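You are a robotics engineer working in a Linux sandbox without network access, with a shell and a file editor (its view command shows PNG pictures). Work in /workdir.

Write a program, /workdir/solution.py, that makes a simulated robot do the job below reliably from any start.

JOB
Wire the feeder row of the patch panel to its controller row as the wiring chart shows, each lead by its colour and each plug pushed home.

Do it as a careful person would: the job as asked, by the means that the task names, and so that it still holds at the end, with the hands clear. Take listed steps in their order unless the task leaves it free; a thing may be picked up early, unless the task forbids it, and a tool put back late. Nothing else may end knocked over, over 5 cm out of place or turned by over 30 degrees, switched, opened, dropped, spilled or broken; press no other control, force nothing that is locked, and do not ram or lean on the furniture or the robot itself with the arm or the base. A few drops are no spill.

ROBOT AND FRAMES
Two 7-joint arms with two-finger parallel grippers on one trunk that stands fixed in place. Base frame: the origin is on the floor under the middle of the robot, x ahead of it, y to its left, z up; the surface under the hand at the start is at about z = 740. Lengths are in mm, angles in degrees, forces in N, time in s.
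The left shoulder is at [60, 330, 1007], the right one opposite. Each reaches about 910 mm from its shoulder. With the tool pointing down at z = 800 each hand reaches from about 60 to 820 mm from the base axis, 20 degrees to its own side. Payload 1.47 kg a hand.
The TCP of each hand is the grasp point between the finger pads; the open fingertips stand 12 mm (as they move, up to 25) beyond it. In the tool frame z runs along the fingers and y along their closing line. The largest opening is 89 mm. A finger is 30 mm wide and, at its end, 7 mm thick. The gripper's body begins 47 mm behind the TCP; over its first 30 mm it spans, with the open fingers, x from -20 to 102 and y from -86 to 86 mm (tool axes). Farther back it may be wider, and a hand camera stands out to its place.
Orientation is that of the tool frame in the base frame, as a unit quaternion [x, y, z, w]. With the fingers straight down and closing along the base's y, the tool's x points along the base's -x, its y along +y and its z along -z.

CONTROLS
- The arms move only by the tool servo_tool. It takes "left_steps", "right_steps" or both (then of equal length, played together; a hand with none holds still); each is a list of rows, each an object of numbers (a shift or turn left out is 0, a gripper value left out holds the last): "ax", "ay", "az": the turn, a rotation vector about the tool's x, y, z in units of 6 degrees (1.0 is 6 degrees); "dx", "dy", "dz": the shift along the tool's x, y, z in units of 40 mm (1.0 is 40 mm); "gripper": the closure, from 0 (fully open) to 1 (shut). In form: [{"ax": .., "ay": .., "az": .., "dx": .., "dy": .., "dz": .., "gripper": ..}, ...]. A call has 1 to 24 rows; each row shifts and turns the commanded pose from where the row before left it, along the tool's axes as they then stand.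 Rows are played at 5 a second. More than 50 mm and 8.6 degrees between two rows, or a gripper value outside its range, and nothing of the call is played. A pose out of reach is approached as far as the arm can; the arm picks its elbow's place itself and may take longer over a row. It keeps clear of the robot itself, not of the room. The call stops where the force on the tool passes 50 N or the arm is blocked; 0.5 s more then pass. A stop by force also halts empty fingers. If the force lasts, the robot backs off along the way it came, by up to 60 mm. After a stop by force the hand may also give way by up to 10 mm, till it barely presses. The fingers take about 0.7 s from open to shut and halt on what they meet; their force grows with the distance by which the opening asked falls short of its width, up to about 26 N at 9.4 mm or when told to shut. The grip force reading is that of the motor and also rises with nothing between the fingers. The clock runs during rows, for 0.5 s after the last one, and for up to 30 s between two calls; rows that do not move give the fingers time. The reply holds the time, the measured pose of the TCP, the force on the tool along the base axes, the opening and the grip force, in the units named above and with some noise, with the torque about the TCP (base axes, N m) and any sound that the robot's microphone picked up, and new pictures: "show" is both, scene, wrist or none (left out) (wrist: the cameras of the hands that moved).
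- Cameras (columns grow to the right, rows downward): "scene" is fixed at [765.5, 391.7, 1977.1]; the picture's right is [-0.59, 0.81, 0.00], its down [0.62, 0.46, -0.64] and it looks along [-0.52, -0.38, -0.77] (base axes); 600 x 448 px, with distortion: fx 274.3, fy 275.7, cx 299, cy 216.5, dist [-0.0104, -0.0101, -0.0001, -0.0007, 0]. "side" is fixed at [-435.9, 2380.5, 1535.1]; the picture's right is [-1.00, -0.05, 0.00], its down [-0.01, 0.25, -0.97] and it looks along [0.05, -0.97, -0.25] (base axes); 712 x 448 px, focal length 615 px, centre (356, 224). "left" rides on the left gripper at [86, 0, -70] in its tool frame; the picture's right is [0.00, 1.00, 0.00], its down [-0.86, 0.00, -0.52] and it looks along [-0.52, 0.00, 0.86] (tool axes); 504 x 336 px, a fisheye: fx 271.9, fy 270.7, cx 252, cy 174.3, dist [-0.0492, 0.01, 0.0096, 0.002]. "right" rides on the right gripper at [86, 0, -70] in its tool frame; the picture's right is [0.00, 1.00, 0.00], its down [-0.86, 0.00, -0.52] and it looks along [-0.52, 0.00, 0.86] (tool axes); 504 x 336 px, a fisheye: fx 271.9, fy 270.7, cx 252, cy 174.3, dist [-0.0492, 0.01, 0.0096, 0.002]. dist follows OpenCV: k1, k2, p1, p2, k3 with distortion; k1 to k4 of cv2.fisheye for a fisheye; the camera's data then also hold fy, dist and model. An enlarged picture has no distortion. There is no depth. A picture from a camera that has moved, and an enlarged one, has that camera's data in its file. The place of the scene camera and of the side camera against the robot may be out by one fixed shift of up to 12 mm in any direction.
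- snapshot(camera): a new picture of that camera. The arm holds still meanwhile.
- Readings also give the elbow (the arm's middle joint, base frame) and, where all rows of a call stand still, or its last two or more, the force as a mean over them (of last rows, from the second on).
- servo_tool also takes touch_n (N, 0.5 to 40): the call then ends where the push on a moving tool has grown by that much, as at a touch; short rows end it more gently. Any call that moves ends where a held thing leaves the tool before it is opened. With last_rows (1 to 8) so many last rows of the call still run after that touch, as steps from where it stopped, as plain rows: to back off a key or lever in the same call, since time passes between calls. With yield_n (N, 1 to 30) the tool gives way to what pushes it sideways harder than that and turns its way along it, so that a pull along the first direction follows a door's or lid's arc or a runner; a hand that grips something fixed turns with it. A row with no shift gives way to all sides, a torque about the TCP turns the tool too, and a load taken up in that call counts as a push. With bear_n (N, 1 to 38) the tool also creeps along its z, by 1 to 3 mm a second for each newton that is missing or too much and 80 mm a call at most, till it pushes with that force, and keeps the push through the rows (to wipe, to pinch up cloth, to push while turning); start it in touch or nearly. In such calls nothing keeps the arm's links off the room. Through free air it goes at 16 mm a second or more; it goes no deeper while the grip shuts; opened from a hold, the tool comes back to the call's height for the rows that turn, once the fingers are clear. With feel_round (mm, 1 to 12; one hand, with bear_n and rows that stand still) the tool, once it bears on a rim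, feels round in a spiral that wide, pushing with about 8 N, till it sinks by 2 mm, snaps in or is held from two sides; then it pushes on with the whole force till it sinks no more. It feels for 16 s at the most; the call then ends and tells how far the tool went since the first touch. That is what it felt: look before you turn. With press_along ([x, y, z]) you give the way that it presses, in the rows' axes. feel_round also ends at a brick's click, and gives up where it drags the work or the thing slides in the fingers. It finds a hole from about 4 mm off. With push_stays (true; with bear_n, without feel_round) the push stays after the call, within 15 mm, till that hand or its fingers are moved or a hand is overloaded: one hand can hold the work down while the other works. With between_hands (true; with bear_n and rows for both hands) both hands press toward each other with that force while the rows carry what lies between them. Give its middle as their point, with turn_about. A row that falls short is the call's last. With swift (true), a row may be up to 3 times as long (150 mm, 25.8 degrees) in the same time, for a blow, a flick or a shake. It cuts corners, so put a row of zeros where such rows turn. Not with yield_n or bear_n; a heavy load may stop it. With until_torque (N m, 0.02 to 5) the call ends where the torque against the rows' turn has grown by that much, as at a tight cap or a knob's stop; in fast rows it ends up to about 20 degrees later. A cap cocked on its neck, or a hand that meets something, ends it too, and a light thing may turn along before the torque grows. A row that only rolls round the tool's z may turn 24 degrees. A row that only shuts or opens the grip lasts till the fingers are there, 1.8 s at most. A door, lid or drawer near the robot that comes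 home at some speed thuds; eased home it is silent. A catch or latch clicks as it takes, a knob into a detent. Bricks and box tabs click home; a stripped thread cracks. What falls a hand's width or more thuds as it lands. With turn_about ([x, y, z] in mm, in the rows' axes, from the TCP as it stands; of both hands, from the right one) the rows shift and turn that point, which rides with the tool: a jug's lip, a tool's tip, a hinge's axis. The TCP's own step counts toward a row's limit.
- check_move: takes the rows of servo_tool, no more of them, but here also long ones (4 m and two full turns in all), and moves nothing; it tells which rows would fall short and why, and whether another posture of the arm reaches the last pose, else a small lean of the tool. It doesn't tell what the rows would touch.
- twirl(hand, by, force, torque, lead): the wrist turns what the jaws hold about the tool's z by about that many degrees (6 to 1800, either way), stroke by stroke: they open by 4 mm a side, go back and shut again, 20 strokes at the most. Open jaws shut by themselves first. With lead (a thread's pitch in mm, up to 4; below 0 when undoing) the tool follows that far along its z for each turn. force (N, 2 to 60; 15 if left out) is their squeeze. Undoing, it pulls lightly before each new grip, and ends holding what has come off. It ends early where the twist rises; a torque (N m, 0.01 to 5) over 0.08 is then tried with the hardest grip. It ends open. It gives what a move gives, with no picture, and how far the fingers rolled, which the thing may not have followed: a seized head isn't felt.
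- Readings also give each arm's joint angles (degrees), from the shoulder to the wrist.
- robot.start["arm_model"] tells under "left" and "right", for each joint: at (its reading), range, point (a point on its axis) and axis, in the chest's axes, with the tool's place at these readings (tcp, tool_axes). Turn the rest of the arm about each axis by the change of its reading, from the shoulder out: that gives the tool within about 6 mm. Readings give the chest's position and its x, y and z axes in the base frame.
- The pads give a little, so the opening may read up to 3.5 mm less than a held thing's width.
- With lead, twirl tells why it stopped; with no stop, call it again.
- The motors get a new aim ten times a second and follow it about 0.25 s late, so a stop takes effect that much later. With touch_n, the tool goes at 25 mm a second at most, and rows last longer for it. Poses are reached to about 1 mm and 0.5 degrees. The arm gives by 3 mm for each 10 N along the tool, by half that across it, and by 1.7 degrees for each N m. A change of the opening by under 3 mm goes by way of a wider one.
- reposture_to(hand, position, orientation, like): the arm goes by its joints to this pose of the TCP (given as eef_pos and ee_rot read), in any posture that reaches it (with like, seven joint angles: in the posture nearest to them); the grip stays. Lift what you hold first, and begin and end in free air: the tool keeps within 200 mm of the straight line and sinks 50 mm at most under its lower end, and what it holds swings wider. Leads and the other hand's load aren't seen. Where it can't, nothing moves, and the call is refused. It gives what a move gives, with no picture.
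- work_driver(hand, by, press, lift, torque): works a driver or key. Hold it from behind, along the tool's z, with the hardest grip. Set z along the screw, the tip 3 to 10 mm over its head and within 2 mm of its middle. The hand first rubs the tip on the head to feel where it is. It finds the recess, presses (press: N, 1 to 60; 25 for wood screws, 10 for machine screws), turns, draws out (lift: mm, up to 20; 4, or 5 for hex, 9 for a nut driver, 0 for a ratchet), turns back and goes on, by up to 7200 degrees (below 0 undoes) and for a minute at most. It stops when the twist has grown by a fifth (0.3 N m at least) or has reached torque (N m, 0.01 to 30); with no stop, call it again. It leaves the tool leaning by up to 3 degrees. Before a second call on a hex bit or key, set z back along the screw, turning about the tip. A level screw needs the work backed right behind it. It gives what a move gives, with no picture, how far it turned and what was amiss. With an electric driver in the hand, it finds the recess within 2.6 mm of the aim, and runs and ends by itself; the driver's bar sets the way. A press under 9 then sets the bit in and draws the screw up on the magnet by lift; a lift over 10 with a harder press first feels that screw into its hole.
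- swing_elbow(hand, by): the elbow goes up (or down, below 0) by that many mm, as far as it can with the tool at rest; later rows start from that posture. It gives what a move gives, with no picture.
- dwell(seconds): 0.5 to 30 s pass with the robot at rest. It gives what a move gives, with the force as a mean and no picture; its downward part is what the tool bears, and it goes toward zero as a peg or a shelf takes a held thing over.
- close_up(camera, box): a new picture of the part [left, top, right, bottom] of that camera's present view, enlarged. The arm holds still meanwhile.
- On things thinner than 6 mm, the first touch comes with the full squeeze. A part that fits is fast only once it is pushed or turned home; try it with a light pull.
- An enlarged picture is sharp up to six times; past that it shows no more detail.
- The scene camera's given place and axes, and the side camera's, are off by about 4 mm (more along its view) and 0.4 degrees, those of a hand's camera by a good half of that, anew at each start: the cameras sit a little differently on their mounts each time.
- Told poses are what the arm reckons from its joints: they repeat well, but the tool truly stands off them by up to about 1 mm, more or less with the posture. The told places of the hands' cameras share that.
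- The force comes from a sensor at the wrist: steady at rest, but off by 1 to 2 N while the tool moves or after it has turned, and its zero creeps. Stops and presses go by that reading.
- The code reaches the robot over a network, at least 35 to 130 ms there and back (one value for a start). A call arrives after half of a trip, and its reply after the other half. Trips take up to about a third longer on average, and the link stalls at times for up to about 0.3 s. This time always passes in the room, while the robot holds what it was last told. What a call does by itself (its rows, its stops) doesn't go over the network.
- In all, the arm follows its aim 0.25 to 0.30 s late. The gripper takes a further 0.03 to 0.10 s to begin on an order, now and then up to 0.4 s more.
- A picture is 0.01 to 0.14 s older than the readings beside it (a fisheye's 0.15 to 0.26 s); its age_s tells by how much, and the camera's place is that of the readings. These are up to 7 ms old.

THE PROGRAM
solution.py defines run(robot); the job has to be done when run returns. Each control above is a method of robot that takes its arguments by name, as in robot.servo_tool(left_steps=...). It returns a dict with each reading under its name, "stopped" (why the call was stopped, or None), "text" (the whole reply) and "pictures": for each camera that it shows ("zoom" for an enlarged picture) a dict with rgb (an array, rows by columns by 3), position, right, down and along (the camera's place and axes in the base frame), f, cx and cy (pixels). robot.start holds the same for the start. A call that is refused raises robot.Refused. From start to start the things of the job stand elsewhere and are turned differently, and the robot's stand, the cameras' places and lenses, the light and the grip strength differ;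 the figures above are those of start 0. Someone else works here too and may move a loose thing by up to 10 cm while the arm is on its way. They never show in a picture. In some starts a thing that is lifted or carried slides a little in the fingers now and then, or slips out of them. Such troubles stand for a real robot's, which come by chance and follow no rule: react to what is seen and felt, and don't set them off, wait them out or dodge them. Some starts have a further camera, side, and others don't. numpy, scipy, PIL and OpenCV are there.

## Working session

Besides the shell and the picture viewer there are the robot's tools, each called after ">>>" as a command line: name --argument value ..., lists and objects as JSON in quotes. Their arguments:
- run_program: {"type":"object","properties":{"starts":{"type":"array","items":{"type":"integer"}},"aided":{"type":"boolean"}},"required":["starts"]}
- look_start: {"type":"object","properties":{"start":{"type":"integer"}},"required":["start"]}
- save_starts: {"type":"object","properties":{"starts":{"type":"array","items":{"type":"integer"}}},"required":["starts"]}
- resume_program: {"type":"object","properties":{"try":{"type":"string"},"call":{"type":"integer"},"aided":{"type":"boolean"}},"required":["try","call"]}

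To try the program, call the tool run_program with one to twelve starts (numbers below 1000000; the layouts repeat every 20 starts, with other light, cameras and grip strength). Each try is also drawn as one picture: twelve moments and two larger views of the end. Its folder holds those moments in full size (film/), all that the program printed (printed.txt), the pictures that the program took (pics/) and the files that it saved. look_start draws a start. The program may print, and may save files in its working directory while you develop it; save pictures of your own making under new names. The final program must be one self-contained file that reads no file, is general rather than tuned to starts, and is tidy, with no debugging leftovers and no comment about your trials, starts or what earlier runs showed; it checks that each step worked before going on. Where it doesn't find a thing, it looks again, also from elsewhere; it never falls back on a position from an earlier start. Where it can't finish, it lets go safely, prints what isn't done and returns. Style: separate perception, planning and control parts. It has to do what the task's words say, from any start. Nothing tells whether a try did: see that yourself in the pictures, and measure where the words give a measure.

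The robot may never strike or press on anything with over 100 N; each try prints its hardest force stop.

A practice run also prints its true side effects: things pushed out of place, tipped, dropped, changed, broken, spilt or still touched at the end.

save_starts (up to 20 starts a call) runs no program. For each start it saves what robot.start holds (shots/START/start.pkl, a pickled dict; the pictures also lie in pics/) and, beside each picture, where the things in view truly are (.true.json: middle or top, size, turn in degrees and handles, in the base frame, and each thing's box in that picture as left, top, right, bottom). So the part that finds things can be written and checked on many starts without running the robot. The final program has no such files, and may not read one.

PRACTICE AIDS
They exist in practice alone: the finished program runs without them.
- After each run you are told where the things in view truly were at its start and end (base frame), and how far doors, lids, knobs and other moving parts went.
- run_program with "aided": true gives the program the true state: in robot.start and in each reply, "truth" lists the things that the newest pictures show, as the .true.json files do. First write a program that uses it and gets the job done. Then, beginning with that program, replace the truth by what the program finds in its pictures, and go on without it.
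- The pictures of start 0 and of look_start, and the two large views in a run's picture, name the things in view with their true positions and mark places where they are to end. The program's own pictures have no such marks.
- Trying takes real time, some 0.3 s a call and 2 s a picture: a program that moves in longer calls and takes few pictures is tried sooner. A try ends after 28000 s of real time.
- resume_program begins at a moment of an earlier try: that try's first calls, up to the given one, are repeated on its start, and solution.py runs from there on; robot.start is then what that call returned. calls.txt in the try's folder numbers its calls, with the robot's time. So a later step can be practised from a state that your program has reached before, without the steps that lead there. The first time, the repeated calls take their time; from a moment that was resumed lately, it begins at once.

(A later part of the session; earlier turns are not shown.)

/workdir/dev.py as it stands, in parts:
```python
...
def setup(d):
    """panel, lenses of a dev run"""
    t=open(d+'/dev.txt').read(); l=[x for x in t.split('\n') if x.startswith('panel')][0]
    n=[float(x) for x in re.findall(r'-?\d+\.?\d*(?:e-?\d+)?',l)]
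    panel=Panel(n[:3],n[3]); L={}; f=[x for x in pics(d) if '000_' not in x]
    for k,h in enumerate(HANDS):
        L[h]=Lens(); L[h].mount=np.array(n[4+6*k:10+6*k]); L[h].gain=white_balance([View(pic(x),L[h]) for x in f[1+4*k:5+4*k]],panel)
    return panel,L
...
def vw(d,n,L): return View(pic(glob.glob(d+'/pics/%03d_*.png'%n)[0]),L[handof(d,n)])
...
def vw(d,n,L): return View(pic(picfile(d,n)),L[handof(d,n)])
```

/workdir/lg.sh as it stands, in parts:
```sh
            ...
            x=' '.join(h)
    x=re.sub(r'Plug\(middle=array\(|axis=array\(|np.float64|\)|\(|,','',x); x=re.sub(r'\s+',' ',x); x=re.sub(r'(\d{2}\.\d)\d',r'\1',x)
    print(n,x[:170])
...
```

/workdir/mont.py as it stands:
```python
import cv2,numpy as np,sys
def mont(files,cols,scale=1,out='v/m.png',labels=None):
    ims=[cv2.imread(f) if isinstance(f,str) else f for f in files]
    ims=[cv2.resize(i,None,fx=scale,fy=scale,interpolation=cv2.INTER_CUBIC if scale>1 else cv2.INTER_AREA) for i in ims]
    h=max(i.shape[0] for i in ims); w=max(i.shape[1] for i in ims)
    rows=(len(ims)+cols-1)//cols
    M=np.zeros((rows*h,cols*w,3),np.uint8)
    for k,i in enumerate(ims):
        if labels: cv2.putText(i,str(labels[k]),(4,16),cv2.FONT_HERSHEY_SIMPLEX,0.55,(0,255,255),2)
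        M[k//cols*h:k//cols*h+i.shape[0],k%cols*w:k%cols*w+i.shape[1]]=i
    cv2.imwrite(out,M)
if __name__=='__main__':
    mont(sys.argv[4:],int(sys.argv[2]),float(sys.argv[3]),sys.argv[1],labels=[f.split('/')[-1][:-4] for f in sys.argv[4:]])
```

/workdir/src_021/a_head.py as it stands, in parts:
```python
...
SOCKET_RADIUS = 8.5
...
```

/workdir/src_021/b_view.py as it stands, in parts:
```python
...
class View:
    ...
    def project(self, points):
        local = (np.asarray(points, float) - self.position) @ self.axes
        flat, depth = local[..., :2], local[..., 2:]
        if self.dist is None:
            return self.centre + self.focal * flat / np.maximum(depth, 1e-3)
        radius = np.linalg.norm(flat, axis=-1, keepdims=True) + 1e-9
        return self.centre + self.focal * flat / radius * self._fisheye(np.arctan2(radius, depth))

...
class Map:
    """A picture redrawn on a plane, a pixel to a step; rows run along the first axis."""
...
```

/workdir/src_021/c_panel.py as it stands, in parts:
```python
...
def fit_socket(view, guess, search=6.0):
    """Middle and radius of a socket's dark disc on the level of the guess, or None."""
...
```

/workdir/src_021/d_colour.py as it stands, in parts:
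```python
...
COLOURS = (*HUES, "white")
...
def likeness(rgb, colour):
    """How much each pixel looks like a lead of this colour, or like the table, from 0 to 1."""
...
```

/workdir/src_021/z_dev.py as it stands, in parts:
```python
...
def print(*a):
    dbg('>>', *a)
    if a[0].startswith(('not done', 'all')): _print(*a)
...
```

```bash
cd /workdir && grep -n -A14 OBSTACLE runs/023_start207/dev.txt | head -70; ls runs/023_start207 | head -20; cat runs/023_start207/printed.txt
```

```text
1326:OBSTACLE ['orange', 'purple', 'orange']
1327-  #813 t=1328.4 servo L n=13  p=[490.3, -42.5, 965.1] F=[0.3, -0.2, -0.1] op=27.5 J=[26, 61, 37, 28, -15, 121, 34]
1328-       ['left hand out of reach, approached as far as the arm can: row 8 (row 8: the arm is stretched; short by 15.0 mm and 5.0 degrees)']
1329->> white lead: the left arm fell short
1330-  #814 t=1331.4 servo L n=10  p=[379.3, 339.5, 1050.8] F=[-0.1, 0.0, 0.0] op=27.5 J=[-24, -33, 17, 132, 9, 80, -11]
1331-  #815 t=1332.7 repos L n=0  p=[380.1, 339.5, 1049.9] F=[0.1, -0.4, -0.1] op=27.5 J=[-2, -31, 0, 132, 0, 79, -2]
1332-STEP white set() {} []
1333-  #816 t=1335.8 servo L n=12  p=[399.5, -74.2, 984.7] F=[0.1, -0.2, 0.1] op=88.4 J=[12, 7, 43, 110, -17, 59, 63]
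1334-  #817 close_up left [209, 112, 293, 196]
1335-  covered 0.0 [47.65 50.05]
1336-  #818 t=1337.7 servo L n=5  p=[466.3, 15.3, 984.3] F=[0.3, -0.2, -0.1] op=88.4 J=[4, 1, 37, 116, -11, 54, 46]
1337-  #819 close_up left [209, 114, 293, 198]
1338-  covered 0.28 [ 47.86 182.98]
1339-  #820 t=1339.5 servo L n=5  p=[368.1, 91.1, 983.8] F=[0.3, -0.3, -0.1] op=88.4 J=[8, -27, 30, 139, 7, 55, 33]
1340-  #821 close_up left [279, 27, 363, 111]
--
1345:OBSTACLE ['orange', 'purple', 'orange']
1346-  #824 t=1344.2 servo L n=13  p=[490.6, -43.3, 965.5] F=[0.1, -0.2, 0.4] op=28.4 J=[27, 62, 37, 26, -15, 122, 34]
1347-       ['left hand out of reach, approached as far as the arm can: row 8 (row 8: the arm is stretched; short by 15.0 mm and 5.0 degrees)']
1348->> white lead: the left arm fell short
1349-  #825 t=1347.2 servo L n=10  p=[379.8, 340.0, 1051.3] F=[-0.2, -0.1, 0.5] op=28.4 J=[-17, -32, 12, 132, 6, 80, -9]
1350-  #826 t=1348.4 repos L n=0  p=[380.2, 339.6, 1050.3] F=[0.2, -0.2, 0.0] op=28.4 J=[-2, -31, 0, 132, 0, 79, -2]
1351-STEP white set() {} []
1352-  #827 t=1351.5 servo L n=12  p=[402.4, -74.3, 984.8] F=[0.1, -0.5, -0.2] op=88.7 J=[13, 7, 43, 110, -17, 59, 63]
1353-  #828 close_up left [208, 114, 292, 198]
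1354-  covered 0.0 [47.75 50.29]
1355-  #829 t=1353.3 servo L n=5  p=[466.3, 15.4, 984.3] F=[0.3, -0.3, 0.0] op=88.7 J=[4, 2, 36, 116, -11, 55, 46]
1356-  #830 close_up left [209, 113, 293, 197]
1357-  covered 0.27 [ 48.07 179.51]
1358-  #831 t=1355.2 servo L n=5  p=[367.9, 90.9, 983.5] F=[0.2, -0.3, -0.1] op=88.7 J=[9, -27, 30, 140, 7, 54, 33]
1359-  #832 close_up left [277, 27, 361, 111]
--
1364:OBSTACLE ['orange', 'purple', 'orange']
1365-  #835 t=1359.8 servo L n=13  p=[490.3, -44.1, 966.6] F=[-0.1, -0.3, -0.1] op=27.5 J=[26, 61, 37, 28, -15, 121, 35]
1366-       ['left hand out of reach, approached as far as the arm can: row 8 (row 8: the arm is stretched; short by 15.0 mm and 5.0 degrees)']
1367->> white lead: the left arm fell short
1368-  #836 t=1362.8 servo L n=10  p=[380.2, 340.9, 1050.4] F=[0.4, -0.4, 0.0] op=27.5 J=[-29, -34, 20, 132, 12, 81, -14]
1369-  #837 t=1364.2 repos L n=0  p=[380.2, 339.6, 1050.2] F=[0.1, -0.4, 0.1] op=27.5 J=[-2, -31, 0, 132, 0, 79, -2]
1370-STEP white set() {} []
1371-  #838 t=1367.3 servo L n=12  p=[397.6, -74.6, 982.4] F=[0.3, -0.3, 0.1] op=88.4 J=[12, 7, 43, 110, -17, 59, 63]
1372-  #839 close_up left [209, 111, 293, 195]
1373-  covered 0.0 [46.33 48.65]
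1374-  #840 t=1369.2 servo L n=5  p=[466.5, 16.2, 984.2] F=[0.2, -0.5, -0.1] op=88.4 J=[4, 2, 37, 115, -11, 55, 46]
1375-  #841 close_up left [210, 112, 294, 196]
1376-  covered 0.27 [ 48.78 180.68]
1377-  #842 t=1371.0 servo L n=5  p=[368.0, 91.0, 983.5] F=[0.1, -0.4, -0.1] op=88.4 J=[8, -27, 30, 140, 7, 54, 33]
1378-  #843 close_up left [278, 28, 362, 112]
--
1383:OBSTACLE ['orange', 'purple', 'orange']
1384-  #846 t=1375.8 servo L n=13  p=[490.4, -43.9, 966.9] F=[0.0, -0.4, 0.3] op=28.4 J=[25, 60, 38, 30, -15, 120, 35]
1385-       ['left hand out of reach, approached as far as the arm can: row 8 (row 8: the arm is stretched; short by 15.0 mm and 5.0 degrees)']
1386->> white lead: the left arm fell short
1387-  #847 t=1378.8 servo L n=10  p=[379.6, 340.6, 1051.0] F=[0.1, -0.6, -0.2] op=28.4 J=[-30, -34, 21, 132, 12, 81, -14]
1388-  #848 t=1380.2 repos L n=0  p=[379.9, 339.9, 1049.4] F=[0.4, -0.3, 0.0] op=28.4 J=[-2, -31, 0, 132, 0, 79, -2]
1389-STEP white set() {} []
1390-candidate white 1.0 Plug(middle=array([621.6 ,  47.47, 747.12]), axis=array([ 0.26, -0.97,  0.  ]))
1391-  #849 t=1386.3 servo L n=11  p=[568.7, 47.5, 917.6] F=[0.1, -0.6, 0.1] op=88.7 J=[12, 17, 21, 109, -20, 44, 45]
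1392-  #850 snapshot left 
1393-  #851 close_up left [206, 61, 305, 161]
1394-confirm Plug(middle=array([621.37,  44.83, 748.08]), axis=array([ 0.23, -0.97,  0.1 ])) 1.0 0.0
1395-  #852 close_up left [204, 103, 295, 194]
1396-confirm Plug(middle=array([583.7 ,  49.75, 747.13]), axis=array([-0.47, -0.88,  0.04])) 1.0 0.0
1397-  #853 close_up left [133, 0, 227, 94]
calls.txt
dev.txt
film
film.png
log.pkl
pics
printed.txt
solution.py
all leads are plugged home
```

```bash
cd /workdir && sed -n 1305,1326p runs/023_start207/dev.txt; grep -n "def cable_over" -A45 src/e_sight.py; cat pm.sh; ./pm.sh 023 207 3 1 817 819 821 823
```

```text
  #799 t=1309.4 servo L n=2  p=[465.7, -70.2, 815.3] F=[-2.8, 2.7, 14.5] op=13.6 J=[22, 42, 15, 86, 22, 70, 54]
pushed 15.9 [-2.8  2.1 14.6] [ -0.65  -1.03 -16.44] ['heard: snap']
  #800 close_up left [187, 172, 315, 300]
gap -0.18 1
  #801 t=1311.1 servo L n=1  p=[465.5, -70.2, 815.3] F=[0.2, -0.2, 0.0] op=26.0 J=[22, 42, 15, 86, 22, 70, 54]
  #802 t=1312.6 servo L n=4  p=[500.2, -48.4, 865.3] F=[0.2, 0.0, 0.2] op=26.0 J=[19, 42, 14, 78, 21, 79, 55]
  #803 t=1316.0 servo L n=13  p=[380.5, 340.7, 1048.9] F=[-0.2, -0.3, 0.0] op=26.0 J=[2, -31, -3, 132, -2, 79, 0]
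  #804 t=1316.9 repos L n=0  p=[380.3, 339.5, 1050.1] F=[0.2, -0.3, 0.0] op=26.0 J=[-2, -31, 0, 132, 0, 79, -2]
STEP white set() {} []
  #805 t=1320.0 servo L n=12  p=[402.3, -74.9, 984.7] F=[0.3, -0.3, 0.2] op=88.7 J=[13, 7, 43, 109, -17, 59, 63]
  #806 close_up left [208, 114, 292, 198]
  covered 0.0 [48.33 51.08]
  #807 t=1321.9 servo L n=5  p=[465.6, 16.6, 983.3] F=[0.1, -0.2, 0.0] op=88.7 J=[4, 1, 36, 116, -10, 54, 46]
  #808 close_up left [209, 112, 293, 196]
  covered 0.28 [ 44.72 174.54]
  #809 t=1323.7 servo L n=5  p=[367.7, 91.1, 983.9] F=[0.0, -0.4, -0.1] op=88.7 J=[9, -27, 30, 139, 7, 55, 34]
  #810 close_up left [280, 28, 364, 112]
  covered 0.08 [35.53 91.67]
  #811 t=1325.8 servo L n=6  p=[367.7, -60.1, 984.7] F=[0.3, -0.2, 0.0] op=88.7 J=[7, -1, 48, 117, -11, 57, 61]
  #812 close_up left [139, 28, 223, 112]
  covered 0.29 [ 47.86 221.21]
OBSTACLE ['orange', 'purple', 'orange']
122:def cable_over(view, socket):
123-    """The colour of the cable that the picture shows across a socket's dark disc, or None."""
124-    middle, _ = fit_socket(view, socket) or (socket, SOCKET_RADIUS)
125-    plane = Map(view, middle, (8, 8), 0.25)
126-    rgb, radius = cv2.GaussianBlur(plane.rgb, (0, 0), 1.5), np.linalg.norm(plane.points - middle, axis=-1)
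127-    disc, value = (radius > 4.5) & (radius < 7.4), rgb.max(-1)
128-    covered = disc & (value > np.percentile(value[disc], 30) + 30)
129-    dbg('  covered', round(covered.sum() / disc.sum(), 2), np.percentile(value[disc], [30, 95]))
130-    if covered.sum() < 0.04 * disc.sum():
131-        return None
132-    scores = {colour: likeness(rgb, colour)[covered].mean() for colour in HUES}
133-    return max(scores, key=scores.get) if max(scores.values()) > 0.3 else "white"
134-
135-
136-def locate_socket(view, socket):
137-    """The socket's middle as this picture places it, or its known place if something covers it."""
138-    disc = fit_socket(view, socket)
139-    if disc is None:
140-        return socket
141-    ray = unit(disc[0] - view.position)
142-    return view.position + ray * (ray @ (socket - view.position))
143-
144-
145-# --------------------------------------------------------------------------------------
146-# Perception: the chart
147-# --------------------------------------------------------------------------------------
148-
149-CHART_LEAN = 35.0
150-
151-
152-class Chart(namedtuple("Chart", "wiring foot")):
153-    """The feeder and controller column of each colour, and the two ends of the chart's foot, left first."""
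154-
155-    def clearance(self, points):
156-        """How far in front of the chart's foot the points are."""
157-        return (np.asarray(points) - self.foot[0]) @ np.cross(unit(self.foot[1] - self.foot[0]), UP)
158-
159-
160-def chart_plane(view, middle, rightward):
161-    """The picture redrawn on a leaning sheet whose foot has this middle; rows run down the sheet."""
162-    upward = np.cos(np.radians(CHART_LEAN)) * UP + np.sin(np.radians(CHART_LEAN)) * np.cross(UP, rightward)
163-    return Map(view, middle + 120 * upward, (230, 330), 1.0, (-upward, rightward))
164-
165-
166-def find_foot(view, panel):
167-    """The left and the right end of the foot of the sheet behind the panel, or None."""
#!/bin/bash
# pm.sh run start cols scale n... : montage of the pictures of these calls
python3 - "$@" <<'P'
import sys
from dev import *
run,s,cols,sc=sys.argv[1:5]; d=f'runs/{int(run):03d}_start{s}'
ims=[cv2.imread(picfile(d,int(n))) for n in sys.argv[5:]]
mont(ims,int(cols),float(sc),'v/a.png',sys.argv[5:])
P
```

View /workdir/v/a.png

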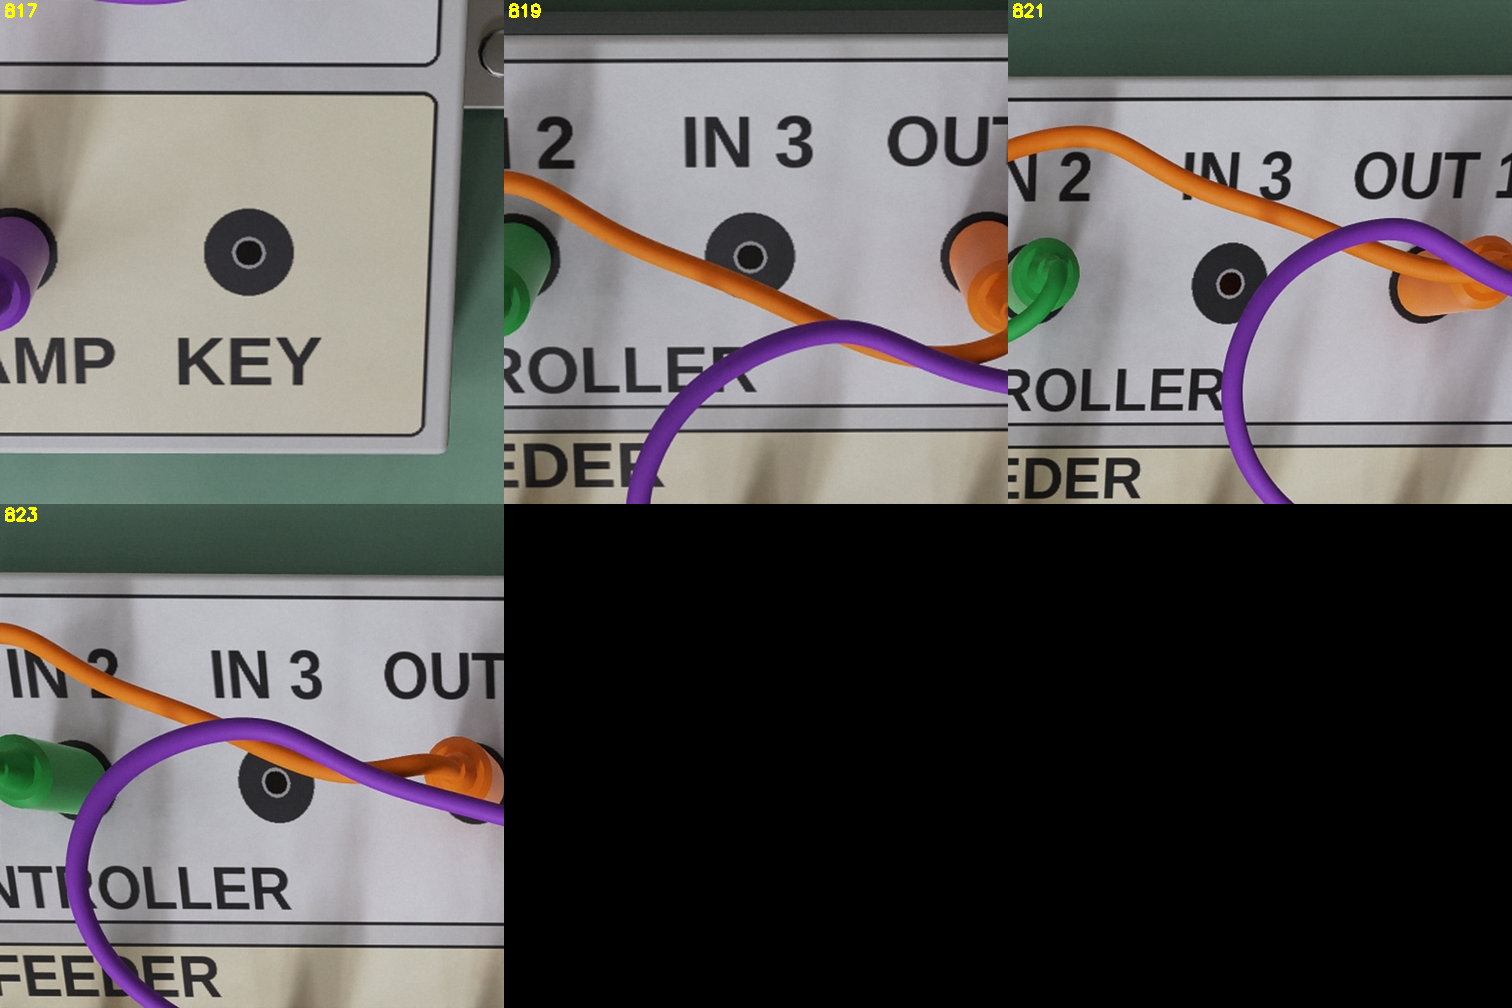

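```bash
cd /workdir && cat dev.py; cat t_final.py; cat src/d_colour.py; cat ed.py; sed -n 1,121p src/e_sight.py
```

```text
"""offline helpers"""
import sys,os,glob,json,pickle,importlib.util,cv2,numpy as np
from mont import mont
np.set_printoptions(suppress=True,precision=2,linewidth=200)
def dbg(*a): print(*a)
def build(extra=None):
    files=sorted(f for f in glob.glob('/workdir/src/[a-w]_*.py'))
    return ''.join(open(f).read() for f in files)
exec(compile(build(),'sol','exec'),globals())
def pic(path):
    path=path.replace('.png','').replace('.json','')
    p=json.load(open(path+'.json')); p['rgb']=cv2.imread(path+'.png')[:,:,::-1].copy(); return p
def pics(d,kind=''):
    return sorted([f for f in glob.glob(d+'/pics/*%s*.png'%kind)],key=lambda x:int(os.path.basename(x).split('_')[0]))
def bgr(a): return np.clip(a[...,::-1],0,255).astype(np.uint8).copy()
def truth0(s):
    t=json.load(open(glob.glob(f'/workdir/shots/{s%20}/pics/*scene*.true.json')[0])); return t['things'] if isinstance(t,dict) else t
def lenses011(s):
    mid,yaw,m=pickle.load(open('/workdir/cal011.pkl','rb'))[s]; panel=Panel(mid,yaw)
    f=[x for x in pics(f'/workdir/runs/011_start{s}') if '000_' not in x]; L={}
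    for h in HANDS:
        L[h]=Lens(); L[h].mount=m[h]; cs=[]
        for x in f[3:7]+f[8:]:
            if h in x:
                v=View(pic(x),L[h]); cs.append(np.median(v.sample(v.project((panel.sockets[1:,1:]+panel.sockets[1:,:-1])/2))[0],0))
        L[h].gain=200/np.median(cs,0)
    return panel,L,[View(pic(x),L[x.split('_')[-1][:-4]]) for x in f]
def draw(view,plug,parts=('pin','barrel','sleeve'),col=(0,255,255),im=None,k=1):
    im=cv2.resize(bgr(view.rgb),None,fx=k,fy=k,interpolation=cv2.INTER_CUBIC) if im is None else im
    for p in view.project(outline(view,plug,parts)[0]): cv2.circle(im,tuple(int(round(x)) for x in (p+0.5)*k-0.5),1,col,-1)
    return im
def facing(view,p):
    d=unit(p-view.position); a=unit(np.cross(d,UP)); return np.array([a,np.cross(a,d)])
import re
def setup(d):
    """panel, lenses of a dev run"""
    t=open(d+'/dev.txt').read(); l=[x for x in t.split('\n') if x.startswith('panel')][0]
    n=[float(x) for x in re.findall(r'-?\d+\.?\d*(?:e-?\d+)?',l)]
    panel=Panel(n[:3],n[3]); L={}; f=[x for x in pics(d) if '000_' not in x]
    for k,h in enumerate(HANDS):
        L[h]=Lens(); L[h].mount=np.array(n[4+6*k:10+6*k]); L[h].gain=white_balance([View(pic(x),L[h]) for x in f[1+4*k:5+4*k]],panel)
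    return panel,L
def handof(d,n):
    return re.search(r'#%d (?:snapshot|close_up) (\w+)'%n,open(d+'/dev.txt').read()).group(1)
def vw(d,n,L): return View(pic(glob.glob(d+'/pics/%03d_*.png'%n)[0]),L[handof(d,n)])
def picfile(d,n):
    calls=[int(x) for x in re.findall(r'#(\d+) (?:snapshot|close_up) ',open(d+'/dev.txt').read())]
    return [x for x in pics(d) if '/000_' not in x][calls.index(n)]
def vw(d,n,L): return View(pic(picfile(d,n)),L[handof(d,n)])
from dev import *
foot = np.moveaxis(np.mgrid[-3:4, -3:4, 2:7], 0, -1).reshape(1, -1, 3)
for d in sorted(glob.glob('runs/021_*')+glob.glob('runs/016_*')):
    panel,L=setup(d); t=open(d+'/dev.txt').read()
    fin=[int(x) for x in re.findall(r'#(\d+) snapshot \w+ \nfinal',t)]
    cal=[int(x) for x in re.findall(r'#(\d+) snapshot',t)][1:9]
    f=lambda v,s:round(float(ramp(v.sample(v.project(s+foot)).min(-1),85,115).mean()),2)
    full=[[f(vw(d,n,L),panel.sockets[r,c]) for n in fin] for r,c in ((0,6),(1,4))]
    empty=max(f(vw(d,n,L),panel.sockets[r,c]) for n in (cal[0],cal[1],cal[4],cal[5]) for r,c in ((0,6),(1,4)))
    print(d[5:],full,'empty',empty)
d='runs/021_start105'; panel,L=setup(d)
for fn in pics('runs/022_start105','zoom')[::2]:
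    v=View(pic(fn),L['right']); print(fn,[cable_over(v,panel.sockets[i]) for i in ((0,5),(0,6),(1,4))])


# --------------------------------------------------------------------------------------
# Perception: colours
# --------------------------------------------------------------------------------------

PANEL_GREY = 200.0
# Hue, the farthest it may be off, and the least saturation, with the panel's grey taken as neutral.
HUES = {"red": (3, 13, 0.50), "orange": (24, 12, 0.58), "yellow": (49, 14, 0.52),
        "green": (130, 30, 0.35), "blue": (223, 24, 0.28), "purple": (274, 26, 0.28)}
COLOURS = (*HUES, "white")


def ramp(values, zero, one):
    return np.clip((values - zero) / (one - zero), 0, 1)


def likeness(rgb, colour):
    """How much each pixel looks like a lead of this colour, or like the table, from 0 to 1."""
    hue, saturation, value = np.moveaxis(cv2.cvtColor(rgb, cv2.COLOR_RGB2HSV), -1, 0)
    if colour == "white":
        greenness = (rgb[..., 1] - rgb[..., ::2].mean(-1)) / (value + 1)
        return ramp(saturation, 0.25, 0.15) * ramp(greenness, 0.13, 0.07) * ramp(value, 60, 90)
    if colour == "table":
        return ramp(np.abs(hue - 135), 50, 35) * ramp(saturation, 0.08, 0.14) * ramp(saturation, 0.48, 0.38)
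    middle, reach, least = HUES[colour]
    off = np.abs((hue - middle + 180) % 360 - 180)
    return ramp(off, reach, 0.65 * reach) * ramp(saturation * value / (value + 10), least - 0.07, least + 0.07) \
        * ramp(value, 15, 35)


def white_balance(views, panel):
    """The gain for each channel that makes the panel's grey half neutral in these views."""
    between = (panel.sockets[CONTROLLER:, 1:] + panel.sockets[CONTROLLER:, :-1]) / 2
    return PANEL_GREY / np.median(np.concatenate([view.sample(view.project(between))[0] for view in views]), axis=0)
def sub(p, old, new):
    t=open(p).read(); assert t.count(old)==1,(p,old,t.count(old)); open(p,'w').write(t.replace(old,new))
def between(p, a, b, new):
    t=open(p).read(); i=t.index(a); j=t.index(b,i) if b else len(t); open(p,'w').write(t[:i]+new+t[j:])


def find_lying(view, colour, panel, chart):
    """The plugs of this colour that lie on the table or the panel, as (score, Plug)."""
    found = []
    for height, half in ((panel.table, (300, 520)), (panel.top, PANEL_HALF)):
        on_table = height < panel.top
        plane = Map(view, panel.place((100 * on_table, 0, height - panel.top + BARREL_RADIUS)), half)
        ground = ring_mean(likeness(plane.rgb, "table"), 12, 28)
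        for score, plug in find_barrels(plane, colour):
            cell = tuple(np.round(plug.middle - plane.origin)[:2].astype(int))
            if on_table and (panel.distance(plug.middle) < 0 or chart.clearance(plug.middle) < 0 or ground[cell] < 0.25):
                continue
            if score > 0.55:
                found.append((score, plug))
    return found


def clutter(view, plug, colour):
    """How much of other things lies across a plug, or where the fingers come down beside it."""
    across = unit(np.cross(UP, plug.axis))
    plane = Map(view, plug.middle, (17, 20), 1.0, (plug.axis, across))
    along, aside = np.abs(np.indices(plane.seen.shape) - np.array([17, 20])[:, None, None])
    others = np.max([likeness(plane.rgb, other) for other in COLOURS if other != colour], axis=0)
    beside = np.maximum(others, likeness(plane.rgb, colour))[aside > 10].mean()
    return beside + 3 * others[(aside < 7) & (along < 14)].mean()


def refine_lying(view, colour, plug, level):
    """A closer fit of a plug that lies on this level, whichever way it points, with the share of its outline found.

    A cable that is draped over something can hold its plug tipped up on the pin.
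    """
    ahead, ray = unit(plug.axis * [1, 1, 0]), unit(plug.middle - view.position)
    across = np.cross(UP, ahead)
    best = plug, 0.0
    for tip, depth_spread, tip_spread in ((0, 1.5, 0.08), (15, 5.0, 0.15), (35, 5.0, 0.15), (55, 5.0, 0.15)):
        sine, cosine = np.sin(np.radians(tip)), np.cos(np.radians(tip))
        middle = view.on_level(view.project(plug.middle), level + max(BARREL_RADIUS, PIN_TIP * sine + 2))
        errors = [8 * ahead, 8 * across, depth_spread * ray], [0.3 * UP, tip_spread * across]
        fits = []
        for sign in (1, -1):
            rough, _ = fit_plug(view, colour, Plug(middle, sign * cosine * ahead - sine * UP), *errors, reaches=(5, 3))
            rough = slide_onto_edges(view, rough, shifts(ahead, 14, 0.4), shifts(across, 0.6, 0.3))
            fits.append(fit_plug(view, colour, rough, *errors, reaches=(3, 2, 1)))
        fit = max(fits, key=lambda fit: fit[1])
        if fit[1] > best[1] + 0.08:
            best = fit
        if best[1] > 0.9:
            break
    return best


def find_hanging(view, colour, expected):
    """The plug that hangs about the expected place, upright or aslant, or None."""
    ahead = unit(expected - view.position)
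    aside = unit(np.cross(ahead, UP))
    down = np.cross(ahead, aside)
    plane = Map(view, expected, (90, 90), 1.0, (aside, -down))
    fits = []
    for _, candidate in find_barrels(plane, colour, 0.35)[:4]:
        sideways, downward = candidate.axis @ aside, candidate.axis @ down
        aslant = unit(np.sign(downward) * sideways * aside + abs(downward) / down[2] * UP)
        for axis in [-UP] + [aslant] * int(abs(aslant[2]) < 0.97):
            plug, support = refine_hanging(view, colour, Plug(candidate.middle, axis), 30.0, (7, 7, 4, 2, 1, 1))
            if support > 0.55 and plug.axis[2] < -0.45 and np.linalg.norm(plug.middle - expected) < 100:
                fits.append((support, plug))
    return max(fits, key=lambda fit: fit[0])[1] if fits else None


def refine_hanging(view, colour, plug, spread=10.0, reaches=(7, 4, 2, 1)):
    plug, _ = fit_plug(view, colour, plug, spread * np.eye(3), 0.2 * plug.across, reaches=reaches)
    return fit_plug(view, colour, plug, 3 * np.eye(3), 0.1 * plug.across, ALL_PARTS, (1.5, 1))


def beside_fingers(pose, plug):
    """A test of which points on a held plug's outline the hand's camera cannot tell from the fingers."""
    middle = pose.to_tool(plug.middle)[1]

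    def hidden(points):
        local = pose.to_tool(points)
        return (local[:, 2] < FINGER_END + 5) & (np.abs(local[:, 1] - middle) > BARREL_RADIUS - 1.5)
    return hidden


def refine_held(view, grip, pose):
    """Where a plug, given in the tool's frame, now sits between the pads, and the share of its outline found."""
    x, y, z = pose.axes.T
    plug = grip.in_base(pose)
    plug = slide_onto_edges(view, plug, shifts(y, 3, 0.3), shifts(plug.axis, 9, 0.3), beside_fingers(pose, plug))
    hidden, ray = beside_fingers(pose, plug), unit(plug.middle - view.position)
    plug = slide_onto_edges(view, plug, shifts(ray, 8, 0.7), shifts(plug.axis, 3, 0.2), hidden)
    plug, support = fit_plug(view, None, plug, [3 * x, 0.7 * y, 3 * z], [0.1 * y, 0.02 * x], ALL_PARTS,
                             (1.2, 0.8, 0.6, 0.6), hidden)
    return plug.in_tool(pose), support


def gap_under(view, hole, pose):
    """How far the barrel of a plug that is held in this hole stands off the panel."""
    y = pose.axes[:, 1]
    guesses = [Plug(hole + (BARREL_FACE + gap) * UP, -UP) for gap in (0, 2, 4)]
    fits = [fit_plug(view, None, guess, [0.7 * y, 2 * UP], [0.01 * y], BODY, (2, 1.2, 0.8, 0.6),
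                     beside_fingers(pose, guess)) for guess in guesses]
    plug, _ = max(fits, key=lambda fit: fit[1])
    return plug.at(BARREL_FACE)[2] - hole[2]


def missing_plugs(view, panel, chart):
    """The colour and the row of each plug that the picture does not show in its socket."""
    foot = np.moveaxis(np.mgrid[-3:4, -3:4, 2:7], 0, -1).reshape(1, -1, 3)
    missing = set()
    for colour, columns in chart.wiring.items():
        for row, column in enumerate(columns):
            rgb = view.sample(view.project(panel.sockets[row, column] + foot))
            like = ramp(rgb.min(-1), 85, 115) if colour == "white" else likeness(rgb, colour)
            if like.mean() < 0.5:
                missing.add((colour, row))
    dbg('final', missing)
    return missing
```

```bash
cd /workdir && cat src/c_panel.py src/e_plug.py; sed -n 145,211p src/e_sight.py
```

```text
# --------------------------------------------------------------------------------------
# Perception: the panel
# --------------------------------------------------------------------------------------

class Panel:
    """The panel's top. Its first axis points away from the robot, its second to the left."""

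    def __init__(self, middle, yaw):
        self.middle, self.yaw = np.asarray(middle, float), yaw
        self.axes = np.array([heading(yaw), heading(yaw + 90), UP])
        self.top = self.middle[2]
        self.table = self.top - PANEL_HEIGHT
        rows, columns = np.indices((2, COLUMNS))
        self.sockets = self.place(np.stack(
            [(rows - 0.5) * ROW_GAP, ((COLUMNS - 1) / 2 - columns) * SOCKET_PITCH, 0 * rows], -1))

    def place(self, local):
        return self.middle + np.asarray(local, float) @ self.axes

    def local(self, points):
        return (np.asarray(points, float) - self.middle) @ self.axes.T

    def distance(self, points):
        """Level distance from the panel's walls, below 0 within them."""
        beyond = np.abs(self.local(points)[..., :2]) - PANEL_HALF
        return np.linalg.norm(np.maximum(beyond, 0), axis=-1) + np.minimum(beyond.max(-1), 0)

    def level_under(self, point):
        return self.top if self.distance(point) < 0 else self.table


def find_panel(view):
    """The panel whose grid of sockets best explains the dark discs in the picture, or None."""
    height = TABLE_HEIGHT + PANEL_HEIGHT
    level = Map(view, (450, 0, height), (300, 450))
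    grey = level.rgb.mean(-1)
    score = (1 - ring_mean(grey, 0, 7) / (ring_mean(grey, 11, 14) + 10)) * level.seen
    discs = level.place(peaks(score, 15, 0.3, 80))
    best, most = None, 10.0
    for first in discs:
        for second in discs:
            span = second - first
            gaps = round(np.linalg.norm(span) / SOCKET_PITCH)
            if not 3 <= gaps < COLUMNS or abs(np.linalg.norm(span) / gaps - SOCKET_PITCH) > 3 \
                    or span[1] <= abs(span[0]):
                continue
            offsets = Panel(np.zeros(3), azimuth(span) - 90).sockets * np.linalg.norm(span) / gaps / SOCKET_PITCH
            for anchor in offsets[:, gaps:].reshape(-1, 3):
                miss = np.linalg.norm((first - anchor + offsets)[..., None, :] - discs, axis=-1).min(-1)
                count = np.maximum(1 - (miss / 6) ** 2, 0).sum()
                if count > most:
                    best, most = Panel(first - anchor, azimuth(span) - 90), count
    return best


def fit_socket(view, guess, search=6.0):
    """Middle and radius of a socket's dark disc on the level of the guess, or None."""
    level = Map(view, guess, (search + 14, search + 14), 0.5)
    grey = level.rgb.mean(-1)
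    score = 1 - ring_mean(grey, 8, 16) / (ring_mean(grey, 20, 24) + 10)
    score[np.linalg.norm(level.points - guess, axis=-1) > search] = 0
    if score.max() < 0.25:
        return None
    middle = level.place(np.unravel_index(score.argmax(), score.shape))
    spokes = np.array([heading(a) for a in np.arange(0, 360, 5)])
    radii = np.arange(-3, 3.01, 0.1) + SOCKET_RADIUS
    design = np.column_stack([spokes[:, :2], np.ones(len(spokes))])
    for _ in range(2):
        pixels = view.project(middle + spokes[:, None] * radii[:, None])
        rise = ndimage.gaussian_filter1d(view.sample(pixels).mean(-1), 3, order=1, mode="nearest")
        where, strength = crest(rise)
        found = radii[0] + 0.1 * where
        usable = view.inside(pixels).all(1) & (strength > 0.25 * np.percentile(strength, 75))
        if usable.mean() < 0.6:
            return None
        fit = least_squares(lambda x: (design @ x - found)[usable], [0, 0, SOCKET_RADIUS],
                            loss="cauchy", f_scale=0.15)
        middle = middle + [*fit.x[:2], 0]
    if np.sum(np.abs(fit.fun) < 0.5) < 0.55 * len(spokes) or abs(fit.x[2] - SOCKET_RADIUS) > 1.0:
        return None
    return middle, fit.x[2]


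def sight_sockets(view, panel):
    """The pixel of each free socket that the picture shows, by row and column."""
    sights = {}
    for index in np.ndindex(2, COLUMNS):
        if view.inside(view.project(panel.sockets[index]), 10):
            disc = fit_socket(view, panel.sockets[index], 9.0)
            if disc is not None:
                sights[index] = view.project(disc[0])
    return sights


def calibrate(views, panel):
    """Fits the panel's place and both cameras' mounts to the sockets in views of (hand, View)."""
    sighted = [(hand, view, sight_sockets(view, panel)) for hand, view in views]
    sighted = [item for item in sighted if len(item[2]) >= 5]
    if any(sum(item[0] == hand for item in sighted) < 2 for hand in HANDS):
        return None
    spread = np.tile([2.5, 2.5, 5.0, 0.25, 0.25, 0.25], 2)

    def unpack(x):
        return Panel(x[:3], x[3]), dict(zip(HANDS, x[4:16].reshape(2, 6))), x[16:].reshape(-1, 3)

    def residuals(x):
        trial, mounts, arm_errors = unpack(x)
        parts = [x[4:16] / spread, arm_errors.ravel() / 0.6]
        for (hand, view, sights), arm_error in zip(sighted, arm_errors):
            view.remount(mounts[hand])
            places = np.array([trial.sockets[index] for index in sights]) + arm_error
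            parts.append((view.project(places) - list(sights.values())).ravel() / 0.3)
        return np.concatenate(parts)

    start = np.concatenate([panel.middle, [panel.yaw], np.zeros(12 + 3 * len(sighted))])
    fit = least_squares(residuals, start, loss="soft_l1", f_scale=2.0, x_scale="jac")
    return unpack(fit.x)[:2] if np.median(np.abs(fit.fun)) < 2 else None


# --------------------------------------------------------------------------------------
# Perception: plugs
# --------------------------------------------------------------------------------------

# Profiles of a plug's parts: distance from the barrel's middle towards the pin, and radius.
BARREL_RADIUS = 7.0
BARREL_FACE = 14.5
PIN_TIP = 30.0
PROFILES = {"pin": ((BARREL_FACE, 2.0), (PIN_TIP - 0.8, 2.0), (PIN_TIP, 1.2)),
            "barrel": ((BARREL_FACE, 6.0), (13.5, BARREL_RADIUS), (-14.5, BARREL_RADIUS), (-16.0, 5.5)),
            "sleeve": ((-16.0, 4.0), (-24.0, 2.65)),
            "cable": ((-23.0, 3.5), (-40.0, 6.0))}
BODY = ("barrel", "sleeve")
ALL_PARTS = ("pin", *BODY)


class Plug(namedtuple("Plug", "middle axis")):
    """The middle of a plug's barrel, and the direction in which its pin points."""

    def at(self, distance):
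        return self.middle + distance * self.axis

    @property
    def tip(self):
        return self.at(PIN_TIP)

    @property
    def ends(self):
        return np.array([self.tip, self.at(-24)])

    @property
    def across(self):
        first = unit(np.cross(self.axis, np.eye(3)[np.abs(self.axis).argmin()]))
        return np.array([first, np.cross(self.axis, first)])

    def surface(self, part):
        angles = np.linspace(0, 2 * np.pi, 48, endpoint=False)
        circle = np.column_stack([np.cos(angles), np.sin(angles)]) @ self.across
        return np.concatenate([self.at(distance) + radius * circle for distance, radius in PROFILES[part]])

    def in_tool(self, pose):
        return Plug(pose.to_tool(self.middle), self.axis @ pose.axes)

    def in_base(self, pose):
        return Plug(pose.to_base(self.middle), pose.axes @ self.axis)


def find_barrels(plane, colour, least=0.5):
    """Plugs of this colour that lie about in the plane of a Map, as (score, Plug), the best first."""
    like = likeness(cv2.GaussianBlur(plane.rgb, (0, 0), 0.8), colour) * plane.seen
    cells = np.moveaxis(np.indices((45, 45)) - 22.0, 0, -1)
    angles = np.arange(0, 180, 7.5)
    scores = []
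    for angle in angles:
        along, across = cells @ heading(angle)[:2], cells @ heading(angle + 90)[:2]
        zones = [(np.abs(along) < 13) & (np.abs(across) < 5),
                 (np.abs(along) < 13) & (np.abs(np.abs(across) - 12) < 2),
                 (np.abs(np.abs(along) - 19.5) < 2) & (np.abs(np.abs(across) - 6.5) < 1.5)]
        kernel = sum(weight * zone / zone.sum() for weight, zone in zip((1.0, -1.0, -0.3), zones))
        scores.append(cv2.filter2D(like, -1, kernel.astype(np.float32)))
    best = np.max(scores, axis=0)
    found = []
    for cell in peaks(best, 17, least, 24):
        if any(np.linalg.norm(plane.place(cell) - plug.middle) < 12 for _, plug in found):
            continue
        direction = heading(angles[np.argmax([score[tuple(cell)] for score in scores])])[:2]
        tails = [cable_length(like, cell, sign * direction) for sign in (1, -1)]
        if tails[0] > tails[1]:
            direction = -direction
        found.append((best[tuple(cell)] * (0.5 + 0.5 * max(tails)), Plug(plane.place(cell), direction @ plane.axes)))
    return sorted(found, key=lambda item: -item[0])


def cable_length(like, cell, direction):
    """The share of a fan behind a barrel that has a cable across it, from 0 to 1."""
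    fan = np.array([heading(azimuth(direction) + turn)[:2] for turn in range(-35, 36, 5)])
    points = cell + 16 * direction + np.arange(2, 38, 2.0)[:, None, None] * fan
    return float(ramp(ndimage.map_coordinates(like, np.moveaxis(points, -1, 0), order=1).max(1), 0.05, 0.4).mean())


def outline(view, plug, parts, hidden=None):
    """Points on the outline of these parts as the view shows it, their outward normals and their parts.

    hidden tells which points the picture cannot show.
    """
    hulls = {}
    for part in PROFILES:
        points = plug.surface(part)
        pixels = view.project(points).astype(np.float32)
        corners = cv2.convexHull(pixels, returnPoints=False)[:, 0]
        hulls[part] = points[corners], pixels[corners]
    scale = view.focal[0] / np.linalg.norm(plug.middle - view.position)
    found = []
    for part in parts:
        points, pixels = (np.concatenate([loop, loop[:1]]) for loop in hulls[part])
        sides = np.diff(pixels, axis=0)
        run = np.concatenate([[0], np.cumsum(np.linalg.norm(sides, axis=1))])
        for position in np.interp(np.arange(0, run[-1], scale), run, np.arange(len(run))):
            k = int(position)
            pixel = pixels[k] + (position - k) * sides[k]
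            if all(cv2.pointPolygonTest(hulls[other][1], pixel.tolist(), True) < -0.7 * scale
                   for other in PROFILES if other != part):
                found.append((points[k] + (position - k) * (points[k + 1] - points[k]),
                              unit([sides[k, 1], -sides[k, 0]]), part))
    points, normals, owners = (np.array(column) for column in zip(*found))
    shown = np.ones(len(points), bool) if hidden is None else ~hidden(points)
    return points[shown], normals[shown], owners[shown]


def find_edges(view, like, points, normals, coloured, reach):
    """How far outward of each point the plug's edge lies, in mm, and whether there is one."""
    scale = view.focal[0] / np.linalg.norm(points - view.position, axis=1)
    offsets = np.arange(-reach - 1.5, reach + 1.51, 0.1)
    pixels = view.project(points)[:, None] + (normals * scale[:, None])[:, None] * offsets[:, None]
    blur = max(1.5, 8 / scale.mean())
    slope = np.linalg.norm(ndimage.gaussian_filter1d(view.sample(pixels), blur, axis=1, order=1), axis=-1)
    wide = blur + 4
    alike = view.sample(pixels, like)
    drop = -ndimage.gaussian_filter1d(alike, wide, axis=1, order=1) * wide * np.sqrt(2 * np.pi)
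    drop[~coloured | (alike.min(1) > 0.5)] = np.exp(-0.5 * (offsets / reach) ** 2)
    where, strength = crest((slope * ramp(drop, 0.15, 0.5))[:, 14:-14])
    return offsets[14] + 0.1 * where, (strength * blur > 3) & view.inside(pixels).all(1), scale


def shifts(direction, most, step):
    return np.arange(-most, most + step / 2, step)[:, None] * direction


def slide_onto_edges(view, plug, first, second, hidden=None):
    """The plug, moved by one shift out of each of two sets so that its outline lies on the most edges."""
    moves = (first[:, None] + second).reshape(-1, 3)
    points, normals, _ = outline(view, plug, ALL_PARTS, hidden)
    pixels = view.project(points + moves[:, None])
    smooth = np.log(cv2.GaussianBlur(view.rgb, (0, 0), 1.5) + 20)
    step = view.sample(pixels + 2 * normals, smooth) - view.sample(pixels - 2 * normals, smooth)
    scores = np.minimum(np.linalg.norm(step, axis=-1) / 0.3, 1).mean(1)
    return Plug(plug.middle + moves[scores.argmax()], plug.axis)


def fit_plug(view, colour, guess, spread, tilt, parts=BODY, reaches=(7, 4, 2, 1, 1), hidden=None):
    """Fits a plug's outline to the picture. Returns the plug and the share of its outline that was found.

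    spread (mm) and tilt (rad) tell how far the guess may be off, as matrices whose rows are independent
    errors. With no colour given, any edge counts.
    """
    like = likeness(cv2.GaussianBlur(view.rgb, (0, 0), 1.0), colour) if colour else np.ones_like(view.rgb[..., 0])
    spread, tilt = np.asarray(spread, float), np.asarray(tilt, float)
    errors = np.zeros(len(spread) + len(tilt))
    plug, support = guess, 0.0
    for reach in reaches:
        points, normals, owners = outline(view, plug, parts, hidden)
        offsets, found, scale = find_edges(view, like, points, normals, owners != "pin", reach)
        if found.sum() < 10:
            return guess, 0.0
        moves = [*spread, *(np.cross(turn, points - plug.middle) for turn in tilt)]
        slopes = np.column_stack([((view.project(points + 1e-3 * move) - view.project(points)) * normals).sum(1)
                                  for move in moves]) * 1e3 / scale[:, None]
        change = np.zeros_like(errors)
        for tolerance in reach * np.array([1.0, 0.5, 0.25, 0.15, 0.15]):
            weights = found / (1 + ((offsets - slopes @ change) / tolerance) ** 2) ** 2 / (2 * tolerance) ** 2
            change = np.linalg.solve(slopes.T * weights @ slopes + np.eye(len(errors)),
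                                     slopes.T @ (weights * offsets) - errors)
        errors += change
        plug = Plug(guess.middle + errors[:len(spread)] @ spread,
                    Rotation.from_rotvec(errors[len(spread):] @ tilt).apply(guess.axis))
        support = np.mean(found & (np.abs(offsets - slopes @ change) < np.maximum(0.35, 0.7 / scale)))
    return plug, float(support)
# --------------------------------------------------------------------------------------
# Perception: the chart
# --------------------------------------------------------------------------------------

CHART_LEAN = 35.0


class Chart(namedtuple("Chart", "wiring foot")):
    """The feeder and controller column of each colour, and the two ends of the chart's foot, left first."""

    def clearance(self, points):
        """How far in front of the chart's foot the points are."""
        return (np.asarray(points) - self.foot[0]) @ np.cross(unit(self.foot[1] - self.foot[0]), UP)


def chart_plane(view, middle, rightward):
    """The picture redrawn on a leaning sheet whose foot has this middle; rows run down the sheet."""
    upward = np.cos(np.radians(CHART_LEAN)) * UP + np.sin(np.radians(CHART_LEAN)) * np.cross(UP, rightward)
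    return Map(view, middle + 120 * upward, (230, 330), 1.0, (-upward, rightward))


def find_foot(view, panel):
    """The left and the right end of the foot of the sheet behind the panel, or None."""
    plane = chart_plane(view, panel.place((300, 0, -PANEL_HEIGHT)), -panel.axes[1])
    smooth = cv2.GaussianBlur(plane.rgb, (0, 0), 1.0)
    darkest, middle = smooth.min(-1), np.s_[130:330, 200:460]
    paper = plane.seen & (darkest > 0.5 * np.percentile(darkest[middle], 70)) & (darkest > 0.72 * smooth.max(-1)) \
        & (likeness(smooth, "table") < 0.5)
    paper = ndimage.binary_closing(ndimage.binary_opening(paper, iterations=2), np.ones((5, 5)))
    labels, count = ndimage.label(ndimage.binary_opening(paper, np.ones((15, 15))))
    if count == 0:
        return None
    cells = np.argwhere(labels == 1 + np.argmax(np.bincount(labels[middle].ravel(), minlength=count + 1)[1:]))
    cells = cells[cells[:, 0] > cells[:, 0].max() - 70]
    corners = cells[[np.argmax(cells @ way) for way in ((1, -1), (1, 1))]]
    foot = view.on_level(view.project(plane.place(corners)), panel.table)
    return foot if np.linalg.norm(foot[1] - foot[0]) > 250 else None


def read_chart(view, panel):
    """The chart, or None if it does not read as one lead to each socket.

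    Its lower row of dots is the feeder's. The white line joins the two dots that no other colour takes.
    """
    foot = find_foot(view, panel)
    if foot is None:
        return None
    half = int(np.linalg.norm(foot[1] - foot[0]) / 2) - 10
    sheet = chart_plane(view, foot.mean(0), unit(foot[1] - foot[0])).rgb[80:335, max(330 - half, 0):331 + half]
    ends = {}
    for colour in HUES:
        cells = np.argwhere(ring_mean(likeness(sheet, colour), 0, 5) > 0.75)
        if len(cells) < 50:
            return None
        ends[colour] = [cells[np.abs(cells[:, 0] - end) < 5].mean(0) for end in (cells[:, 0].max(), cells[:, 0].min())]
    dots = np.array(list(ends.values()))
    pitch = np.median(np.diff(np.sort(dots[..., 1], axis=0), axis=0), axis=0)
    exact = (dots[..., 1] - sheet.shape[1] / 2) / pitch + (COLUMNS - 1) / 2
    columns = np.round(exact).astype(int)
    spare = [set(range(COLUMNS)) - set(row) for row in columns.T]
    dbg('chart', np.abs(exact - columns).max().round(2), np.ptp(dots[..., 0], axis=0), dots[..., 0].mean(0), half)
    if np.abs(exact - columns).max() > 0.35 or np.ptp(dots[..., 0], axis=0).max() > 20 \
            or any(len(free) != 1 for free in spare):
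        return None
    wiring = {colour: tuple(map(int, pair)) for colour, pair in zip(ends, columns)}
    wiring["white"] = tuple(free.pop() for free in spare)
    return Chart(wiring, foot)
```

```bash
cd /workdir && cp -r src src_023 && cat > t_over.py <<'P'
from dev import *
def shares(view, socket):
    middle, _ = fit_socket(view, socket) or (socket, SOCKET_RADIUS)
    plane = Map(view, middle, (8, 8), 0.25)
    rgb, radius = cv2.GaussianBlur(plane.rgb, (0, 0), 1.5), np.linalg.norm(plane.points - middle, axis=-1)
    disc, value = (radius > 4.5) & (radius < 7.4), rgb.max(-1)
    covered = disc & (value > np.percentile(value[disc], 30) + 30)
    return round(covered.sum()/disc.sum(),2), {c: round(float((likeness(rgb, c) * covered).sum() / disc.sum()),3) for c in COLOURS if (likeness(rgb, c) * covered).sum() / disc.sum()>0.002}
for d in sorted(glob.glob('runs/023_*')):
    panel,L=setup(d); t=open(d+'/dev.txt').read()
    print(d)
    for n,c in re.findall(r'#(\d+) close_up \w+ \[.*\]\n  covered ([\d.]+)',t):
        if float(c)>0.02:
            v=vw(d,int(n),L); S=panel.sockets.reshape(-1,3)
            k=np.linalg.norm(v.project(S)-v.size/2,axis=1).argmin()
            print('  ',n,k,c,shares(v,S[k]))
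P
python3 t_over.py 2>&1 | sed 's/np.float64//g' | head -120
```

```text
runs/023_start202
   119 13 0.35 ((0.35), {'white': 0.346})
   495 12 0.39 ((0.39), {'orange': 0.367})
   497 12 0.08 ((0.08), {'yellow': 0.079})
   499 12 0.3 ((0.3), {'orange': 0.277})
runs/023_start205
   431 5 0.37 ((0.37), {'orange': 0.358})
   433 5 0.39 ((0.39), {'orange': 0.38})
   435 5 0.33 ((0.33), {'orange': 0.322})
runs/023_start207
   808 11 0.28 ((0.28), {'orange': 0.273})
   810 11 0.08 ((0.08), {'purple': 0.083})
   812 11 0.29 ((0.29), {'orange': 0.275})
   819 11 0.28 ((0.28), {'orange': 0.267})
   821 11 0.08 ((0.08), {'purple': 0.076})
   823 11 0.3 ((0.3), {'orange': 0.287})
   830 11 0.27 ((0.27), {'orange': 0.257})
   832 11 0.06 ((0.06), {'purple': 0.06})
   834 11 0.29 ((0.29), {'orange': 0.279})
   841 11 0.27 ((0.27), {'orange': 0.255})
   843 11 0.07 ((0.07), {'purple': 0.071})
   845 11 0.29 ((0.29), {'orange': 0.27})
runs/023_start208
   341 4 0.48 ((0.48), {'orange': 0.458})
   343 4 0.2 ((0.2), {'orange': 0.195})
runs/023_start210
   795 11 0.44 ((0.44), {'red': 0.008, 'orange': 0.102, 'purple': 0.297})
   797 11 0.27 ((0.27), {'purple': 0.275})
   799 11 0.25 ((0.25), {'orange': 0.231})
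   806 11 0.44 ((0.44), {'red': 0.008, 'orange': 0.106, 'purple': 0.295})
   808 11 0.28 ((0.28), {'purple': 0.279})
   810 11 0.25 ((0.25), {'orange': 0.233})
   817 11 0.44 ((0.44), {'red': 0.008, 'orange': 0.105, 'purple': 0.293})
   819 11 0.28 ((0.28), {'purple': 0.278})
   821 11 0.23 ((0.23), {'orange': 0.211})
   828 11 0.45 ((0.45), {'red': 0.008, 'orange': 0.106, 'purple': 0.3})
   830 11 0.28 ((0.28), {'purple': 0.278})
   832 11 0.25 ((0.25), {'orange': 0.238})
runs/023_start212
   111 13 0.31 ((0.31), {'white': 0.305})
runs/023_start213
   107 13 0.3 ((0.3), {'white': 0.3})
runs/023_start219
   105 13 0.36 ((0.36), {'white': 0.358})
```

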